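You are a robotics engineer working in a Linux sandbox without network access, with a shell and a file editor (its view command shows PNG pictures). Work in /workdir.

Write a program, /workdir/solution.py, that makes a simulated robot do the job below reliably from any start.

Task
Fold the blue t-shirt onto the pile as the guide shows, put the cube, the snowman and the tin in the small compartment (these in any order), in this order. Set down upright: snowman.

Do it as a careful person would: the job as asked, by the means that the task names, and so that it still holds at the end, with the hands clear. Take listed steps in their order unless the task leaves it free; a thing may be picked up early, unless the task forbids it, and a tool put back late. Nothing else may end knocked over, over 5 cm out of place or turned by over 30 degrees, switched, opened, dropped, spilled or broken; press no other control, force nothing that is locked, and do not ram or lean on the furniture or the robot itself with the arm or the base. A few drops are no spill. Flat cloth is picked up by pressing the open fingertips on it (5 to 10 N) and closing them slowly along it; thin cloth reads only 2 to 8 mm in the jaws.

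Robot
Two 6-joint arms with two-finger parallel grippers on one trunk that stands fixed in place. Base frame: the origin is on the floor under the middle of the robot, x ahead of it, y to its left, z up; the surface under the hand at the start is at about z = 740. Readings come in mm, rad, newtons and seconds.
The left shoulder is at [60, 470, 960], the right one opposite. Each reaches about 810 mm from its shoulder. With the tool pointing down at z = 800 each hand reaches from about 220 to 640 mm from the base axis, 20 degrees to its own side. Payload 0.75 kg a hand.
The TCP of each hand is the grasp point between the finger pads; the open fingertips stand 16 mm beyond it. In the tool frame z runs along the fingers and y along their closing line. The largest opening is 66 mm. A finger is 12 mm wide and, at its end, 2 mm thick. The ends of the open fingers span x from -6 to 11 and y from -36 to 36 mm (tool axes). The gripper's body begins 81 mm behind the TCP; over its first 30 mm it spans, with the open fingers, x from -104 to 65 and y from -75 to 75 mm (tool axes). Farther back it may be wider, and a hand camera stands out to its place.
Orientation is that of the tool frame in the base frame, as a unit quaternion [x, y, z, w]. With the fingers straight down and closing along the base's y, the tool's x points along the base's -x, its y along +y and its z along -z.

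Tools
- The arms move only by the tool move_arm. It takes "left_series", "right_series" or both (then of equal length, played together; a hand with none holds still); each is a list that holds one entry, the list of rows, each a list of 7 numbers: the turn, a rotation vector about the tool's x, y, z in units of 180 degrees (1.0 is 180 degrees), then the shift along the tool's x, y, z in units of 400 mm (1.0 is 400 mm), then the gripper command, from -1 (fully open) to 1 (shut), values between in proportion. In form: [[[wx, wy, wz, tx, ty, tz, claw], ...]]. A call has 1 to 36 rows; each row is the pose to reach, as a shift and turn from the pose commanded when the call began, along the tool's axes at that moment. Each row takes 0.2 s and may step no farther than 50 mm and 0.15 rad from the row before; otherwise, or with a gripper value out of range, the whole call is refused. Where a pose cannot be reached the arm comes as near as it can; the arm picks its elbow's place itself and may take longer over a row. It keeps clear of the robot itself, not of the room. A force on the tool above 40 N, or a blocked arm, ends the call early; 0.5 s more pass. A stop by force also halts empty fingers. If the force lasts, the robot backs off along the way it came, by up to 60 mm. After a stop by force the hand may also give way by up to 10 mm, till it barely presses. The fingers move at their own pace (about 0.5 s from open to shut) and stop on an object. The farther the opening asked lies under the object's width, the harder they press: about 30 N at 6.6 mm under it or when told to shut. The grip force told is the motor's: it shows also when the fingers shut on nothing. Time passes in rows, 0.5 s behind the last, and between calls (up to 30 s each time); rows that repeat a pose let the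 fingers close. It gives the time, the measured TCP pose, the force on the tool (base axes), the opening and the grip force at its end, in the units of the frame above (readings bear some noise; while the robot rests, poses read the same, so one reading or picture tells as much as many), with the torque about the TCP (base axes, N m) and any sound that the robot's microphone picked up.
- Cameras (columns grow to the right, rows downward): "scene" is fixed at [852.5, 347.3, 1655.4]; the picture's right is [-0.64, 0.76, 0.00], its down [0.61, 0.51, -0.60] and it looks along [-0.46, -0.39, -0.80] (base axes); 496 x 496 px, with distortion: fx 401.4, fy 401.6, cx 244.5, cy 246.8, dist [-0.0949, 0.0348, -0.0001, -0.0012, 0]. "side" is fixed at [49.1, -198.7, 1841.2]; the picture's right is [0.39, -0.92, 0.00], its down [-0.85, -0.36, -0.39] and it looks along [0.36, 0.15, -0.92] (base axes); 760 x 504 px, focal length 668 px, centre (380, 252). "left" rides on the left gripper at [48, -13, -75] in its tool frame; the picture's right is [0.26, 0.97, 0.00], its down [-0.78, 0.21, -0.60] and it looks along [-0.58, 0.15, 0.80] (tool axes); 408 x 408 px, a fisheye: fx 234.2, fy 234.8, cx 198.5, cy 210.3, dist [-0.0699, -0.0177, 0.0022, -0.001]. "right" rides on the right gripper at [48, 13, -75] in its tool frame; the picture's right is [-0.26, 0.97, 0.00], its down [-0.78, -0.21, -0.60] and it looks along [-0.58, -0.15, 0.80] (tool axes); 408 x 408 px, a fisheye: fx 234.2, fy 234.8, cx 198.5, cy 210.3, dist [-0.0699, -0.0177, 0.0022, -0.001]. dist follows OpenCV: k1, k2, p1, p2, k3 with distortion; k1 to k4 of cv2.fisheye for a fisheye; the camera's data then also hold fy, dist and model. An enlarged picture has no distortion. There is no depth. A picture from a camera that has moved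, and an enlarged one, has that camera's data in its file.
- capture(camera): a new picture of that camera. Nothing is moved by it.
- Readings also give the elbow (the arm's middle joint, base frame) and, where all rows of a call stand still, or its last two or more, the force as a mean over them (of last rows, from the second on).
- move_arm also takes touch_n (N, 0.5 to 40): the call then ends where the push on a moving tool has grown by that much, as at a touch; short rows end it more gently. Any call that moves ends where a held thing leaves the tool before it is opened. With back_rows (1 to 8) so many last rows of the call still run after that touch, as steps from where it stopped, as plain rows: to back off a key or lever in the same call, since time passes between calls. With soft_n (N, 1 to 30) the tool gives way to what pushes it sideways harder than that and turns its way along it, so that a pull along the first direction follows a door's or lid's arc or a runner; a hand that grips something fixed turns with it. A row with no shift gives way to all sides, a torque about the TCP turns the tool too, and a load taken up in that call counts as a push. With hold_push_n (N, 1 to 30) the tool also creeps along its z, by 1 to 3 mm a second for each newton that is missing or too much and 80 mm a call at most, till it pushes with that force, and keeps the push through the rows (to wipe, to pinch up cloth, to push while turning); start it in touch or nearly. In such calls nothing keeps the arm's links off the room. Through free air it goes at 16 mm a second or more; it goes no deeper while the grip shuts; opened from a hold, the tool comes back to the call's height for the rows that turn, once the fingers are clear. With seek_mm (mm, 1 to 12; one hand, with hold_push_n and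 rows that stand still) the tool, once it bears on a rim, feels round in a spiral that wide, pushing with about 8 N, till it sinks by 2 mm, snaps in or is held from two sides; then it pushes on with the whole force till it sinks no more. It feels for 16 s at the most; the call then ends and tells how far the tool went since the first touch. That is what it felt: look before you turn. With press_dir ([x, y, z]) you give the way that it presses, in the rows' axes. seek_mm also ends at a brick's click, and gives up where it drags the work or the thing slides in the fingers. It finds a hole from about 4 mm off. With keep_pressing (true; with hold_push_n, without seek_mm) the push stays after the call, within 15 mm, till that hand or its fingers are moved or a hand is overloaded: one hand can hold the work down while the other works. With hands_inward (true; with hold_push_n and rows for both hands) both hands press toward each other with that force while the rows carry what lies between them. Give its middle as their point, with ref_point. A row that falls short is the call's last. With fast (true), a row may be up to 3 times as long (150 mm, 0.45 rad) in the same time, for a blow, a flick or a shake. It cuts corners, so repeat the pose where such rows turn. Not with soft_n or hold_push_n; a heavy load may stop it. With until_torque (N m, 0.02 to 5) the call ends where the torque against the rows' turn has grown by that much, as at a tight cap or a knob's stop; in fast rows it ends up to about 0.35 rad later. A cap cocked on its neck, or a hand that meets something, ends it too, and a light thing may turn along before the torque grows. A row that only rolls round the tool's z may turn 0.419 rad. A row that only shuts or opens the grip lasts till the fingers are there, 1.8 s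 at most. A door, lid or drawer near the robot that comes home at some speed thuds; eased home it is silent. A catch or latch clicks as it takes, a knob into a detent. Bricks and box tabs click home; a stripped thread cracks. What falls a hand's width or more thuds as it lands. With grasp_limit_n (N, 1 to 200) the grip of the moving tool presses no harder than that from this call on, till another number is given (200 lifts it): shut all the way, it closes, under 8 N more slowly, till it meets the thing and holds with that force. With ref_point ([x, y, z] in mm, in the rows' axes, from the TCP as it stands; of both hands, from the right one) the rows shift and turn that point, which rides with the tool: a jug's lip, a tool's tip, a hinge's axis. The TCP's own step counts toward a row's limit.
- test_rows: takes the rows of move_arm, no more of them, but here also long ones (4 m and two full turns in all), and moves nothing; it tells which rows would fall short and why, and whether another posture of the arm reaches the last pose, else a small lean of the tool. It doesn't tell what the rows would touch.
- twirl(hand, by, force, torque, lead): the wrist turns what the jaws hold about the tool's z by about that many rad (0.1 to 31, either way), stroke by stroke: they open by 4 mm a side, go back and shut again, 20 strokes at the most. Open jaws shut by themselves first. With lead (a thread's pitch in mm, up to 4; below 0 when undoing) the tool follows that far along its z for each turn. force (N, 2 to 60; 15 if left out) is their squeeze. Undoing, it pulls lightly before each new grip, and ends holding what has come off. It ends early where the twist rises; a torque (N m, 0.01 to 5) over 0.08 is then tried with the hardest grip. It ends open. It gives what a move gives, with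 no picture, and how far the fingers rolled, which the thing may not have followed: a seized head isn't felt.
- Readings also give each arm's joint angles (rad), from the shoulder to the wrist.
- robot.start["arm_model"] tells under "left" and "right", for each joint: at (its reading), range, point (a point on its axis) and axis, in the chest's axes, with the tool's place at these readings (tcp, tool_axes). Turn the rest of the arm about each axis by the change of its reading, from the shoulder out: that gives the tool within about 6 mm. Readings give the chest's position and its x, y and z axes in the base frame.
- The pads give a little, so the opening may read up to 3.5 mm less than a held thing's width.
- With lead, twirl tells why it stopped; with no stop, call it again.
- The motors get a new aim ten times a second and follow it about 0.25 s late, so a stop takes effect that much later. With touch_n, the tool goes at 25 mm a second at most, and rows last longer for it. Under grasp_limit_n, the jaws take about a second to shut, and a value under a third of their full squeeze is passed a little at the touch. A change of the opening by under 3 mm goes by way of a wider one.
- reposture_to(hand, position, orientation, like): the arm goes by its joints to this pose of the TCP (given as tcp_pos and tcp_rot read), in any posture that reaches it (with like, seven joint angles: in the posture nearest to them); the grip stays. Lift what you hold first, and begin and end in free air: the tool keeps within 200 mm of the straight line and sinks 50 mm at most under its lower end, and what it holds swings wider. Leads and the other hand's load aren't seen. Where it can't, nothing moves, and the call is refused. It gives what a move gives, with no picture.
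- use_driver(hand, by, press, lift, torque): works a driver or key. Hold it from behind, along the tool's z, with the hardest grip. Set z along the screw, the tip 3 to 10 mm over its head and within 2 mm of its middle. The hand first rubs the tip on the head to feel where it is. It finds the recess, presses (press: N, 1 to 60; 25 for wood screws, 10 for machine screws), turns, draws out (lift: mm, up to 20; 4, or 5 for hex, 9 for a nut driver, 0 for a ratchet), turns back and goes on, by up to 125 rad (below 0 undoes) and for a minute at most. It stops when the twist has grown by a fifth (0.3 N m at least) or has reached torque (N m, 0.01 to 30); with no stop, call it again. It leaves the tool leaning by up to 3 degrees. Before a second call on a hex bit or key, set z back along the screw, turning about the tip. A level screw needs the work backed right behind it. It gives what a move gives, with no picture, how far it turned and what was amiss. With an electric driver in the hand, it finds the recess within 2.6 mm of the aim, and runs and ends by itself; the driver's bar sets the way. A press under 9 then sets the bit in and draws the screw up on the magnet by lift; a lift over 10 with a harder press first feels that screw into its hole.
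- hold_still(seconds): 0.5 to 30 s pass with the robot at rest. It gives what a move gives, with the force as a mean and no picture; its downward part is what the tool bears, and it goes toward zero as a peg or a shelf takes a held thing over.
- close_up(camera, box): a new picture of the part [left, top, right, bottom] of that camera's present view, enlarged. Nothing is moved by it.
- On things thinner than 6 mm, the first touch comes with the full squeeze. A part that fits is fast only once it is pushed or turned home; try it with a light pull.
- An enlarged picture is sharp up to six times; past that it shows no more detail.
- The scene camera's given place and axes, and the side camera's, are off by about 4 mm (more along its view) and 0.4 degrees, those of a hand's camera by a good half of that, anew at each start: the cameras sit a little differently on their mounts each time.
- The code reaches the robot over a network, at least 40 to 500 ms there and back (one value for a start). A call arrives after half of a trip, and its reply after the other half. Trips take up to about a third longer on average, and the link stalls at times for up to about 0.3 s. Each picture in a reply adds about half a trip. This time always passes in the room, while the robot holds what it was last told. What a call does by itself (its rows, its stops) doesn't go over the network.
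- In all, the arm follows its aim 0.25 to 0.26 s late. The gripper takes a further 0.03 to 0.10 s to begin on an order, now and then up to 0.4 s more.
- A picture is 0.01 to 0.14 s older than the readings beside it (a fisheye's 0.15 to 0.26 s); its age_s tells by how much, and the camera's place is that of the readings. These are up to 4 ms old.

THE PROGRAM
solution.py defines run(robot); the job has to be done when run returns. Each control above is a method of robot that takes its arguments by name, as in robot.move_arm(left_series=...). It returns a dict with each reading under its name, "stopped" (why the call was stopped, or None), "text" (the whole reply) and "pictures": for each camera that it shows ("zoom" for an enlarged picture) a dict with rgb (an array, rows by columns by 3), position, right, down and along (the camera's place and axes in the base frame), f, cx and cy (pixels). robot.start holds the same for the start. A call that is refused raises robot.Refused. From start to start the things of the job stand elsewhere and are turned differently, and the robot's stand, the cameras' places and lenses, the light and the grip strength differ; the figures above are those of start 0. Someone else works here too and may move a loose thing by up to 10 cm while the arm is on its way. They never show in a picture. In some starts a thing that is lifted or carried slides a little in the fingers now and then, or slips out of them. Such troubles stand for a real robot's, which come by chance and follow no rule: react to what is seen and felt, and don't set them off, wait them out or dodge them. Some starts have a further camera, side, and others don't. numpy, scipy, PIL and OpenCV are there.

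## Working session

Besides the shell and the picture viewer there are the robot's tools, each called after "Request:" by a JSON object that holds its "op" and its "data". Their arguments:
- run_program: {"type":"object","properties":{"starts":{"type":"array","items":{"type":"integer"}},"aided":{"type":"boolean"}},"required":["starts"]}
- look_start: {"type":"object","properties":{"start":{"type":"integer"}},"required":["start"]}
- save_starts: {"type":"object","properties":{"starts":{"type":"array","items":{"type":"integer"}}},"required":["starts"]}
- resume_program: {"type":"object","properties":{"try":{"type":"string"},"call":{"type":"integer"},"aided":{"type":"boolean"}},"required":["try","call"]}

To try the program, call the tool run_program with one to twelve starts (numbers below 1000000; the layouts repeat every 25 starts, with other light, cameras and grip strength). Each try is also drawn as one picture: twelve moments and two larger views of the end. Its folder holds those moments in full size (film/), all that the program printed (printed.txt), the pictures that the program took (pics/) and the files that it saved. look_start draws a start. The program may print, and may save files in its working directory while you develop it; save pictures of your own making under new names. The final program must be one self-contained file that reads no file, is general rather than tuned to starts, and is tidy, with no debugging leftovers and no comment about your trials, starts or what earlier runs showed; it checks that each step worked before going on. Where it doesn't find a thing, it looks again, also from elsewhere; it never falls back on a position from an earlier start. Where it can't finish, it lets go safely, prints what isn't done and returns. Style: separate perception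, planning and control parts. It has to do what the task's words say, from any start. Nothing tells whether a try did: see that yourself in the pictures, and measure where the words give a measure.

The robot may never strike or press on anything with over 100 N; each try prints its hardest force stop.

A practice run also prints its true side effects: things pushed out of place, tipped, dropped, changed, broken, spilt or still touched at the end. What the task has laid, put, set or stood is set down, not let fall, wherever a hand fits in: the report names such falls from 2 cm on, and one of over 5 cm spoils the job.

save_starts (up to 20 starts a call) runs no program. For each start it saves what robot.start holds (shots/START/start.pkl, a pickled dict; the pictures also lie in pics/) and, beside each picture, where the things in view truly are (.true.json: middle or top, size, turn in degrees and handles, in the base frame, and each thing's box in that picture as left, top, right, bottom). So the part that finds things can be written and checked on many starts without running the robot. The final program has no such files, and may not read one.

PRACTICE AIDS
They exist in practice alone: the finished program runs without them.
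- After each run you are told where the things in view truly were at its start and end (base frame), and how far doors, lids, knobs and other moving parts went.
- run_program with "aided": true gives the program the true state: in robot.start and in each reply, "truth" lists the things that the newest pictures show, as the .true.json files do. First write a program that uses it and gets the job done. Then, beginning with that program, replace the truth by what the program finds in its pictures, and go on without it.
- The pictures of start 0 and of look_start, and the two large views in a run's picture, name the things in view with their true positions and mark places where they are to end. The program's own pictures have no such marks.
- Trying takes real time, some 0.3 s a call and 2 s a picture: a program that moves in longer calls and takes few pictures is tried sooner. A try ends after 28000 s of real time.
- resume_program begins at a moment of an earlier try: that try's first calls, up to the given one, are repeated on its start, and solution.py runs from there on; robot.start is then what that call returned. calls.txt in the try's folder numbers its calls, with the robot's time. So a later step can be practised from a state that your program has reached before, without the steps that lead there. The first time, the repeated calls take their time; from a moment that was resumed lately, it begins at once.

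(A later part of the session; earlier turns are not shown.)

View /workdir/tmp/m.png

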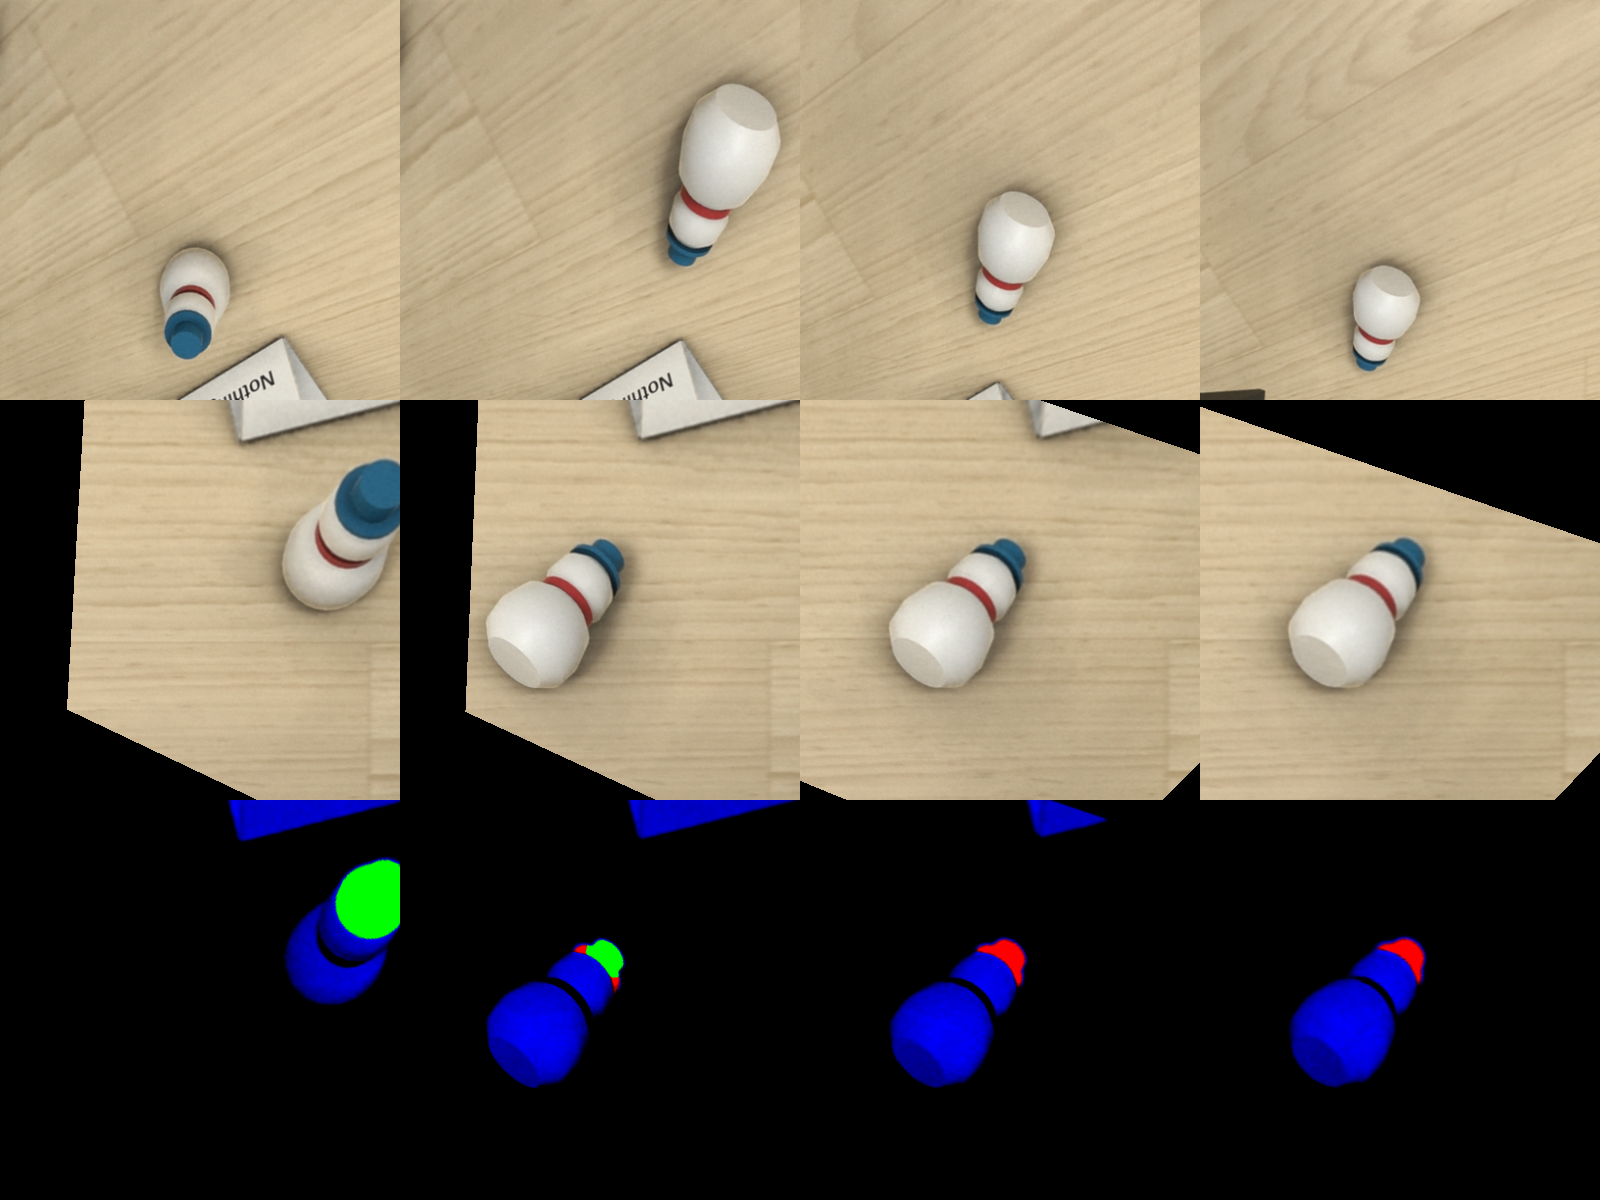

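```bash
cd /workdir && wc -l src/*.py && cat build.sh
```

```text
   283 src/a_geometry.py
   176 src/b_calib.py
   200 src/c_cloth.py
   246 src/d_things.py
   244 src/e_plan0.py
   340 src/e_plan1.py
   256 src/f_control.py
   166 src/f_hands.py
    71 src/g_setup.py
   114 src/g_sight.py
   397 src/h_job.py
  2493 total
#!/bin/bash
cd /workdir
if [ -n "$1" ]; then cat src/*.py dev/dbg.py "$@" > solution.py; else cat src/*.py > solution.py; fi
python3 -m py_compile solution.py && wc -l solution.py
```

```bash
cd /workdir && cat src/h_job.py
```

```text
# ======================================================================================================================
# The job
# ======================================================================================================================

class Job:
    """The steps of the job, each followed by a look at what it has done."""

    WORK_LEFT, WORK_RIGHT = 290.0, -245.0
    FLAT = ((326, 3800), (324, 3000), (322, 1500))  # least length and sleeve area; less is asked as the rounds go on
    TOLERANCES = (16, 19, 22, 22, 22)  # for the shirt on the pile, at each try

    def __init__(self, rig):
        self.rig, self.sight = rig, None
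        self.home, self.faults, self.loaded = None, None, []
        self.rounds_left, self.leader, self.missed_corners = 40, "left", 0

    def survey(self):
        map_table(self.rig)
        for hand in HANDS:
            calibrate(self.rig, hand)
            stand_by(self.rig, hand)
        self.sight = Sight(self.rig)
        self.sight.see_shirt()
        self.sight.see_hamper((self.sight.middle[0] + 30, -380.0, None))
        self.sight.search(KINDS)

    def attempt(self, step, *arguments, tries=3):
        """Tries a step again, with free hands, as long as it runs into trouble."""
        for left in range(tries - 1, -1, -1):
            try:
                return step(*arguments)
            except SETBACKS:
                self.free_hands()
                if not left:
                    raise

    def free_hands(self):
        """Lets go of everything and lifts the hands. Cloth that hangs from them is first drawn out on the table."""
        arms = self.rig.arms
        holding = [hand for hand, arm in arms.items() if arm.least_gap == CLOTH_GAP and arm.position[2] > TABLE + 30]
        with contextlib.suppress(*SETBACKS):
            release(self.rig, [hand for hand in HANDS if hand not in holding])
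            if holding:
                self.lay_down(holding)
        with contextlib.suppress(*SETBACKS):
            release(self.rig, holding)

    def lay_down(self, hands):
        if len(hands) == 1:
            stand_by(self.rig, OTHER[hands[0]])
        places = [(30, 110, 900), (-70, 110, 765)] if len(hands) > 1 else [(0, -70, 980), (-10, 20, 830), (-20, 130, 760)]
        self.rig.glide(**{hand: [(at(self.sight.middle + (x, SIDE[hand] * y), z), -SIDE[hand] * 55) for x, y, z in places]
                          for hand in hands})

    # Making room

    def clear_table(self):
        """Moves the small things and the hamper aside, as far as they are where the shirt is to be spread."""
        sight, shoulder = self.sight, self.rig.arms["left"].chain.shoulder[:2]
        for kind in sorted(KINDS, key=lambda kind: norm(sight.things[kind].xy - shoulder)):
            self.attempt(self.park, kind, tries=4)
        self.attempt(self.make_hamper_room)

    def park(self, kind):
        sight, chain = self.sight, self.rig.arms["left"].chain
        if sight.see_thing(kind).xy[1] > self.WORK_LEFT:
            return
        grid, obstacles = Grid((sight.edge + 6, 680), (280, 660), 2.0), sight.obstacles(kind)
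        pictures = look_down(self.rig, np.array([sight.middle[0], 460.0]), 240, 420, ("left",))[0]
        spots = parking_spots(chain, table_top(*grid.view(pictures, TABLE)), grid, obstacles, sight.edge + 55)
        if not spots:
            raise Trouble(f"there is no free place for the {kind.name}")
        self.move_thing(Transfer(chain, sight.see_thing(kind), spots, obstacles), TABLE)

    def move_thing(self, plan, floor):
        kind = plan.thing.kind
        pick_up(self.rig, plan)
        set_down(self.rig, plan)
        self.sight.things[kind].xy = plan.goal[:2]
        if not self.sight.see_closely([kind], plan.goal[:2], floor):
            raise Trouble(f"the {kind.name} does not stand where it was set down")

    def make_hamper_room(self):
        hamper = self.sight.see_hamper()
        intrusion = hamper.world(*Hamper.rim(20.0)[0].T)[:, 1].max() - self.WORK_RIGHT
        if intrusion > 0:
            self.move_hamper([(max(hamper.origin[0], 425.0), hamper.origin[1] - intrusion - 25, hamper.angle)])

    def move_hamper(self, poses):
        """Slides the hamper on from where it was just seen, and checks that it got there."""
        hamper = self.sight.hamper
        self.home = self.home or (*hamper.origin, hamper.angle)
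        slide_hamper(self.rig, hamper, poses)
        hamper = self.sight.see_hamper(poses[-1])
        if norm(hamper.origin - poses[-1][:2]) > 20 or abs(wrap(hamper.angle - poses[-1][2])) > 10:
            raise Trouble("the hamper did not follow the hand")

    def turn_hamper(self, goal, lane):
        """Takes the hamper to a pose; it is turned round on the way, with its middle no farther left than `lane`."""
        hamper = self.sight.see_hamper()
        angle, poses = hamper.angle, [goal]
        if abs(angle - goal[2]) > 45:
            place = max(405.0, self.sight.edge + 150), min(hamper.origin[1], goal[1], lane)
            poses = [(*place, angle), (*place, goal[2]), (goal[0], place[1], goal[2]), goal]
        self.move_hamper(poses)

    # Spreading the shirt

    def spread(self):
        """Works the shirt till it lies flat, face down, with its hem toward the robot."""
        tried = []
        while True:
            shirt = self.sight.see_shirt()
            hem = len(shirt.points) > SPREAD_AREA and shirt.square_end((222, 278), range(360))
            sleeves = min(len(shirt.sleeve(side)) for side in (1, -1)) if hem else 0
            least_length, least_sleeve = self.FLAT[min(len(tried) // 5, 2)]
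            flat = hem and shirt.length > least_length and sleeves > least_sleeve
            if flat and abs(wrap(shirt.frame.angle)) < 15 and not shirt.print_shows:
                return shirt
            if self.rounds_left <= 0:
                raise Trouble("the t-shirt does not come to lie flat")
            self.rounds_left -= 1
            halved = sleeves > 700 and abs(wrap(shirt.frame.angle)) > 140
            name, step, grips = self.way_to_spread(shirt, halved, tried)
            tried.append(name)
            try:
                step(grips)
            except SETBACKS:
                self.free_hands()

    def way_to_spread(self, shirt, halved, tried):
        """The most promising way that the hands can reach. Ways that lead round in a circle are left out."""
        ways, hamper = [], self.sight.hamper
        if len(tried) < 4 or {"cuff", "far cuff", "corner"} & set(tried[-4:]):
            if halved:
                ways.append(("folded shoulders", self.lay_by_shoulders, folded_shoulder_grips(shirt)))
            if len(shirt.points) > SPREAD_AREA and not shirt.print_shows:
                ways.append(("shoulders", self.lay_by_shoulders, open_shoulder_grips(shirt)))
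                if not tried or "shoulders" not in tried[-1]:
                    ways.append(("sleeves", self.lay_by_sleeves, sleeve_grips(shirt)))
        cuffs = cuff_grips(shirt, halved, hamper)
        ways += [("cuff", self.lay_by_corner, {hand: grip}) for hand, grip in cuffs]
        ways += [("far cuff", self.hand_over, {OTHER[hand]: grip}) for hand, grip in cuffs]
        ways = [way for way in ways if way[2] and tried[-2:] != [way[0]] * 2]
        hand = OTHER[self.leader]
        tips = tip_grips(shirt, hand, hamper)[:3]
        tips = tips[::-1] if self.missed_corners % 4 > 1 else tips
        for way in ways + [("corner", self.lay_by_corner, {hand: grip}) for grip in tips]:
            if orient_grips(self.rig.arms, way[2], self.rig.guide) < 250:
                return way
        choices = [{hand: grip} for hand in HANDS for grip in tip_grips(shirt, hand, hamper)]
        return "far corner", self.hand_over, min(choices, key=lambda c: orient_grips(self.rig.arms, c, self.rig.guide))

    def take_corner(self, grips):
        """One hand takes a corner of the shirt while the other stands by. Gives that hand."""
        hand, = grips
        stand_by(self.rig, OTHER[hand])
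        self.missed_corners += 1
        pinch(self.rig, grips, 45, 2)
        self.missed_corners = 0
        return hand

    def drag(self, hand, way):
        """Lifts a corner and takes it through places and yaws, given as for the right hand, with x from `near` on."""
        arm, mirror = self.rig.arms[hand], -SIDE[hand]
        way = [((self.sight.near + x, mirror * y, z), mirror * yaw) for x, y, z, yaw in way]
        self.rig.glide(**{hand: [(arm.position + 90 * UP, yaw_of(arm.rotation))] + way})

    def hand_over(self, grips):
        """One hand drags a corner across the table and lays it down, and the other goes on with that corner."""
        hand = self.take_corner(grips)
        self.drag(hand, [(150, -170, 1130, 40), (130, -190, 1020, 40), (90, -20, 860, 55), (80, 100, 752, 60)])
        place = self.rig.arms[hand].position[:2] - (0, SIDE[hand] * 25)
        let_go(self.rig, {hand: 80 * UP})
        shirt = self.sight.see_shirt()
        corner = min((tip for tip, _ in shirt.tips()), key=lambda tip: norm(tip - place))
        self.lay_by_corner({OTHER[hand]: hanging_grip(shirt, corner)})

    def drag_out(self, hand, twist):
        """A hand hangs the shirt and drags it to its own side, so that the other sleeve trails. Gives that end."""
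        stand_by(self.rig, OTHER[hand])
        way = [(150, 0, 1050, 50), (130, 130, 1190, 60), (130, 170, 1080, 60), (150, 50, 1030, 55), (150, -230, 950, 35)]
        self.drag(hand, np.add(way, (0, 0, 0, twist)))
        centre = np.array([self.sight.near + 150, -SIDE[hand] * 40])
        return Shirt(Grid.around(centre, 170), look_down(self.rig, centre, 170, 330, (OTHER[hand],)))

    def lay_by_corner(self, grips):
        """One hand drags the shirt out by a corner, and the other takes the end that trails."""
        hand = self.leader = self.take_corner(grips)
        for twist in (0, -50):
            shirt = self.drag_out(hand, twist)
            corner, is_cuff = trailing_corner(shirt, -SIDE[hand])
            if is_cuff:
                break
        self.lay_by_sleeves({OTHER[hand]: corner_grip(shirt, corner)}, twist)

    def lay_by_sleeves(self, grips, twist=0.0):
        """Hangs the shirt by both sleeves and lays it toward the robot. The shoulders come to lie over the body."""
        rig, near = self.rig, self.sight.near
        pinch(rig, grips, tries=2)
        span, ways = min(norm(rig.arms["left"].position - rig.arms["right"].position) + 30, 290), {}
        for hand, arm in rig.arms.items():
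            rise, yaw = (60, 60) if hand in grips else (40, 60 + twist)
            ways[hand] = [(arm.position + rise * UP, yaw_of(arm.rotation)),
                          ((near + 270, SIDE[hand] * span / 2, 1040), -SIDE[hand] * yaw)]
        rig.glide(lean=15, **ways)
        span = stretch(rig, 430)
        rig.glide(lean=15, **abreast(rig, [(near + 320, 0, 990), (near + 180, 0, 830), (near + 50, 0, 756)], span))
        let_go(rig, {hand: np.array([0, SIDE[hand] * 15, 60]) for hand in HANDS}, 35)

    def lay_by_shoulders(self, grips):
        """Hangs the shirt by its shoulders and lays it away from the robot, hem first."""
        rig, near = self.rig, self.sight.near
        pinch(rig, grips, tries=2)
        span = np.clip(norm(rig.arms["left"].position - rig.arms["right"].position), 225, 265)
        rig.glide(**{hand: [(arm.position + 50 * UP, yaw_of(arm.rotation))]
                     + [((near + x, SIDE[hand] * span / 2, z), -SIDE[hand] * 72) for x, z in ((100, 1000), (5, 1100))]
                     for hand, arm in rig.arms.items()})
        span = stretch(rig, 315, 6)
        stations = [(near - 25, 0, 1060), (near + 60, 0, 1000), (near + 190, 0, 830), (near + 280, 0, 750)]
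        rig.glide(**abreast(rig, stations, span))
        lay_off(rig, {hand: direction(0) for hand in HANDS}, 28)

    # Folding it

    def see_in_frame(self, shirt):
        """Looks at the shirt again, in the frame that it had when it lay flat."""
        now = self.sight.see_shirt()
        now.set_frame(shirt.frame)
        now.width = shirt.width
        return now

    def fold_side(self, shirt, hand, line):
        """Folds the side next to a hand in, by its cuff and, if that does not follow, by the corner of its hem."""
        side = SIDE[hand]
        for _ in range(5):
            if len(shirt.sleeve(side)) > 300:
                grip, plan = cuff_grip(shirt, side), cuff_fold_steps
            elif (side * shirt.v[shirt.u < 70]).max() > line + 20:
                grip, plan = hem_grip(shirt, side), hem_fold_steps
            else:
                return shirt
            self.fold_in(shirt, hand, grip, plan, line)
            shirt = self.see_in_frame(shirt)
        raise Trouble("a side of the t-shirt does not stay folded in")

    def fold_in(self, shirt, hand, grip, plan, line):
        try:
            pinch(self.rig, {hand: grip}, tries=2)
            take_over(self.rig, {hand: plan(self.rig.arms[hand], shirt, grip, SIDE[hand], line)})
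            lay_off(self.rig, {hand: -SIDE[hand] * shirt.frame.across}, 32)
        except SETBACKS:
            self.free_hands()

    def fold(self):
        """Spreads the shirt, folds its sides in and then its length. Gives the packet and where its hem's sides are."""
        shirt = self.fold_side(self.spread(), "left", FOLD_LINE)
        shirt = self.fold_side(shirt, "right", matching_fold_line(shirt, SIDE["left"]))
        for _ in range(3):
            if not 120 < shirt.centre_on_sides(15, 280) < 180 or shirt.u.max() < 300:
                break
            shirt.length = shirt.u.max()
            grips, hem = collar_grips(shirt), shirt.frame.world(32, shirt.across(32))
            try:
                pinch(self.rig, grips, tries=2)
                take_over(self.rig, length_fold_steps(self.rig.arms, shirt, grips))
                lay_off(self.rig, {hand: -shirt.frame.along for hand in HANDS}, 36)
                return self.see_packet(shirt.frame), hem
            except SETBACKS:
                self.free_hands()
                shirt = self.see_in_frame(shirt)
        raise Trouble("the t-shirt does not lie folded to the pile's size")

    def see_packet(self, frame):
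        packet = self.sight.see_shirt(TABLE + 10)
        packet.set_frame(frame)
        packet.centre_on_sides(packet.u.min() + 25, packet.u.max() - 45)
        if not (150 < np.ptp(packet.u) < 205 and 135 < np.ptp(packet.v) < 195):
            raise Trouble("the t-shirt does not lie folded to the pile's size")
        return packet

    # Laying it on the pile

    def stack(self, tolerance):
        """Folds the shirt, brings the hamper beside it, lays the shirt on the pile and tells if it lies well there."""
        sight = self.sight
        self.clear_table()
        self.attempt(self.take_back)
        packet, hem = self.fold()
        right_edge = packet.points[:, 1].min()
        self.attempt(self.turn_hamper, (max(372.0, sight.edge + 50), right_edge - 145, 180.0), right_edge - 215)
        self.attempt(self.carry, packet.frame, hem, sight.measure_pile(), tries=2)
        self.attempt(self.pat, tries=2)
        sight.see_hamper()
        shirt = sight.stacked_shirt()
        if shirt is None:
            raise Trouble("the t-shirt did not come to lie on the pile")
        self.faults = shirt.faults(sight.pile, self.TOLERANCES[-1])
        return not shirt.faults(sight.pile, tolerance)

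    def carry(self, frame, hem, pile):
        rig, sight = self.rig, self.sight
        carry = Carry(self.see_packet(frame), hem, sight.edge)
        pinch(rig, carry.grips, 40, 2)
        take_over(rig, carry.steps(rig.arms, pile))
        sight.stacked, sight.shirt = True, None
        draw_out(rig, {hand: -SIDE[hand] * pile.across for hand in HANDS}, 46, 0.85 * carry.opening)

    def pat(self):
        stand_by(self.rig, "left")
        first, *steps = pat_steps(self.rig.arms["right"], self.sight.pile)
        self.rig.travel(right=first)
        self.rig.move(right=steps)

    def take_back(self):
        """If the shirt is on the pile, the right hand lifts it off and lays it on the table."""
        rig, sight = self.rig, self.sight
        self.faults, shirt = None, sight.stacked_shirt()
        if shirt is None:
            return
        grip = take_back_grip(shirt, sight.pile)
        pinch(rig, dict(right=grip), 45, 2)
        yaw, goal = yaw_of(grip.rotation), sight.middle + (0, 80)
        rig.glide(right=[(at(grip.point, 940), yaw), (at(grip.point + (0, 60), 1090), yaw), (at(goal, 1070), 50),
                         (at(goal - (40, 110), 790), 40)])
        let_go(rig, dict(right=80 * UP))
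        sight.stacked, self.leader = False, "left"
        sight.see_hamper()
        if sight.stacked_shirt():
            raise Trouble("the t-shirt does not come off the pile")

    # Filling the small compartment

    def load(self, kind):
        sight = self.sight
        spot = compartment_spot(sight.see_hamper(), kind)
        thing = sight.see_thing(kind)
        self.move_thing(Transfer(self.rig.arms["left"].chain, thing, [spot], sight.obstacles(kind)), Hamper.FLOOR)
        self.loaded.append(kind)

    def check_compartment(self, hand):
        """Keeps as loaded the things that this hand's camera sees standing in the small compartment."""
        sight = self.sight
        for kind in list(self.loaded):
            thing = sight.see_closely([kind], compartment_spot(sight.hamper, kind)[0][:2], Hamper.FLOOR, hand)
            if not (thing and sight.hamper.in_compartment(thing.xy)):
                self.loaded.remove(kind)

    def fill(self):
        self.attempt(self.turn_hamper, (max(425.0, self.sight.edge + 165), 0.0, 180.0), 0.0, tries=4)
        for _ in range(2):
            for kind in KINDS:
                if kind not in self.loaded:
                    self.attempt(self.load, kind, tries=4)
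            self.check_compartment("left")
            if len(self.loaded) == len(KINDS):
                return

    # All of it

    def do(self):
        self.attempt(self.survey, tries=2)
        for tolerance in self.TOLERANCES:
            try:
                if self.stack(tolerance) or self.rounds_left < 10:
                    break
            except SETBACKS:
                self.free_hands()
        if self.faults is None:
            raise Trouble("the t-shirt could not be folded onto the pile")
        self.fill()

    def tidy_up(self):
        """Slides the hamper back to where it stood, and takes the hands away."""
        self.free_hands()
        if self.home is not None:
            self.attempt(self.turn_hamper, self.home, -250.0, tries=4)
            self.home = None
            self.check_compartment("right")
        for hand in HANDS:
            stand_by(self.rig, hand)

    def left_undone(self):
        shirt = ["it is not on the pile"] if self.faults is None else self.faults
        return ([f"the t-shirt: {fault}" for fault in shirt]
                + [f"the {kind.name} is not seen in the small compartment" for kind in KINDS if kind not in self.loaded]
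                + ["the hamper is not back in its place"] * (self.home is not None))


def run(robot):
    job = Job(Rig(robot))
    for part in (job.do, job.tidy_up):
        try:
            part()
        except SETBACKS as trouble:
            print(f"Stopped: {trouble}")
    print("\n".join(f"Not done: {item}" for item in job.left_undone()) or "Done.")
```

```bash
cd /workdir && cat src/f_hands.py
```

```text
def pinch(rig, grips, hover=25.0, tries=1):
    """Takes hold of cloth: the open fingertips press on it and close slowly. A hand that gets none bites deeper."""
    if any(grip.rotation is None for grip in grips.values()):
        orient_grips(rig.arms, grips, rig.guide)
    rig.travel(**{hand: Step(at(grip.point, grip.z + hover + 45), grip.rotation, grip.opening)
                  for hand, grip in grips.items()})
    rig.move(**{hand: Step(at(grip.point, grip.z + hover), speed=150) for hand, grip in grips.items()})
    rig.trim(*grips)
    steps = {}
    for hand, grip in grips.items():
        low = grip.z + 8 * abs(grip.rotation[2, 0])
        steps[hand] = [Step(at(grip.point, low + grip.opening / 2 * abs(grip.rotation[2, 1])), speed=80),
                       Step(press=PINCH_PRESS, seconds=0.4),
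                       Step(at(grip.end + 4 * unit(grip.end - grip.point), low), None, 0, PINCH_PRESS, seconds=1.0)]
    try:
        rig.move(False, **steps)
    except Halted:
        for grip in grips.values():
            grip.z += 4
    for hand in grips:
        arm = rig.arms[hand]
        arm.trim, arm.least_gap = np.zeros(6), CLOTH_GAP if FIRM_CLOTH_GAP < arm.gap < 12 else None
    empty = {hand: grip.deeper() for hand, grip in grips.items() if not rig.arms[hand].least_gap}
    if empty:
        let_go(rig, {hand: 45 * UP for hand in empty})
        if tries == 1:
            raise Trouble("the fingers got no cloth")
        pinch(rig, empty, hover, tries - 1)


def take_over(rig, ways):
    """Hands that hold cloth follow lists of Steps. If they are stopped, they let go; two hands first go back."""
    try:
        rig.move(**ways)
    except Halted:
        if len(ways) > 1:
            passed = np.argmin([norm(step.position - rig.arms["left"].position) for step in ways["left"]])
            rig.move(**{hand: way[passed::-1] for hand, way in ways.items()})
        let_go(rig, {hand: 70 * UP for hand in ways})
        raise


def let_go(rig, shifts, opening=30.0):
    """Opens hands and takes each away by its shift."""
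    steps = {}
    for hand, shift in shifts.items():
        arm = rig.arms[hand]
        position, arm.least_gap = arm.position + shift, None
        steps[hand] = [Step(opening=opening, seconds=0.4),
                       Step(position, eased(arm.chain, position, arm.rotation), speed=150)]
    rig.move(**steps)


def release(rig, hands):
    """Opens those of these hands that are shut or low, and lifts them."""
    lifts = {}
    for hand in hands:
        arm = rig.arms[hand]
        if arm.least_gap or arm.opening < 1 or arm.position[2] < TABLE + 110:
            lifts[hand] = (20 if arm.position[2] > TABLE + 200 else 80) * UP
        arm.trim = np.zeros(6)
    if lifts:
        let_go(rig, lifts, max(max(rig.arms[hand].gap for hand in lifts) + 12, 30))


def lay_off(rig, onward, opening):
    """Lets go of laid cloth: one finger stays while the other opens the way `onward`, so the edge can unroll there."""
    steps = {}
    for hand, way in onward.items():
        arm = rig.arms[hand]
        free, arm.least_gap = arm.position + at(way * opening / 2, 2), None
        steps[hand] = [Step(position, eased(arm.chain, position, arm.rotation), opening, speed=120, seconds=0.6)
                       for position in (free, free + at(way * 5, 55))]
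    rig.move(**steps)


def draw_out(rig, outward, opening, back):
    """Lets go of cloth that lies on a slanting finger, and draws that finger out from under it."""
    steps = {}
    for hand, way in outward.items():
        arm = rig.arms[hand]
        rise, arm.least_gap = opening / 2 * abs(arm.rotation[2, 1]), None
        places = [arm.position + at(way * out, rise + up) for out, up in ((0.4 * opening, 0), (back, 6), (back + 12, 60))]
        steps[hand] = [Step(position, eased(arm.chain, position, arm.rotation), opening, speed=110, seconds=0.6)
                       for position in places]
    rig.move(**steps)


def stretch(rig, most, pull=8.0):
    """Draws the hands apart till the cloth between them holds them back. Gives the span at which it is just taut."""
    left, right = rig.arms["left"], rig.arms["right"]
    while True:
        between = left.position - right.position
        lag = norm(between) - norm(left.pose()[0] - right.pose()[0])
        if lag > pull or norm(between) > most:
            return norm(between) - lag - 6
        rig.move(**{hand: Step(rig.arms[hand].position + SIDE[hand] * 6 * unit(between)) for hand in HANDS})


def abreast(rig, stations, span):
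    """Ways for both hands, `span` apart along y, whose middle passes these points."""
    between = rig.arms["left"].position - rig.arms["right"].position
    return {hand: [(np.add(station, (0, SIDE[hand] * span / 2, 0)),
                    yaw_of(rig.arms[hand].rotation) + wrap(90 - heading(between))) for station in stations]
            for hand in HANDS}


def stand_by(rig, hand):
    """Takes an empty hand up and to its own side."""
    rig.travel(**{hand: Step([330, SIDE[hand] * 380, 1000], tool(-SIDE[hand] * 30, 30), OPEN)})


def slide_hamper(rig, hamper, poses):
    """The right hand takes the hamper by its divider and slides it through poses of x, y and heading."""
    arm, total = rig.arms["right"], poses[-1][2] - hamper.angle
    yaw = min((hamper.angle - 90, hamper.angle + 90),
              key=lambda yaw: max(abs(wrap(yaw - 20)), abs(wrap(yaw - 20) + total)))
    hold = at(hamper.world(Hamper.DIVIDER, 0), TABLE + 11)
    rotation = eased(arm.chain, hold, leaned(arm.chain, hold, tool(yaw)))
    rig.travel(right=Step(hold + 110 * UP, eased(arm.chain, hold + 110 * UP, rotation), 26))
    rig.move(right=Step(hold - 34 * rotation[:, 2], rotation, speed=150))
    rig.trim("right")
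    rig.move(right=[Step(hold, speed=70), Step(opening=0, seconds=0.8)])
    arm.trim = np.zeros(6)
    if not 0.8 < arm.gap < 7 or arm.pose()[0][2] > Hamper.RIM - 5:
        raise Trouble("the fingers missed the hamper's divider")
    arm.least_gap = CLOTH_GAP
    rig.move(right=slide_steps(arm, hamper, poses))
    let_go(rig, dict(right=75 * UP), 20)


def pick_up(rig, plan):
    """The left hand takes a small thing."""
    arm, (position, rotation), width = rig.arms["left"], plan.take, plan.thing.kind.width
    near = position - 52 * rotation[:, 2]
    high = at(near, TABLE + 125)
    rig.travel(left=Step(high, eased(arm.chain, high, rotation), plan.opening))
    rig.move(left=Step(near, rotation, speed=120))
    rig.trim("left")
    rig.move(left=[Step(position, speed=70), Step(opening=width - 8, seconds=0.8), Step(seconds=0.2)])
    arm.trim = np.zeros(6)
    if not width - 5.5 < arm.gap < width + 3:
        let_go(rig, dict(left=near - position + 30 * UP), plan.opening)
        raise Trouble(f"the fingers missed the {plan.thing.kind.name}")
    arm.least_gap = width - 6.5


def set_down(rig, plan):
    """The left hand carries its thing to the planned spot, lowers it onto the floor there and lets go.

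    If it is stopped on the way, it takes the thing back to where it stood.
    """
    arm, (position, rotation) = rig.arms["left"], plan.put
    try:
        rig.move(left=plan.carry_steps())
    except Halted:
        if arm.least_gap:
            rig.move(left=[Step(at(plan.take[0], arm.position[2]), plan.take[1], speed=140), Step(plan.take[0], speed=40)])
        raise
    rig.trim("left")
    rig.move(left=[Step(position + 6 * UP, rotation, speed=70), Step(position - UP, speed=20), Step(seconds=0.2)])
    arm.least_gap, arm.trim = None, np.zeros(6)
    rig.move(left=[Step(opening=plan.release, seconds=0.8), Step(position - 55 * rotation[:, 2], speed=70)])
    let_go(rig, dict(left=50 * UP), plan.release)
```

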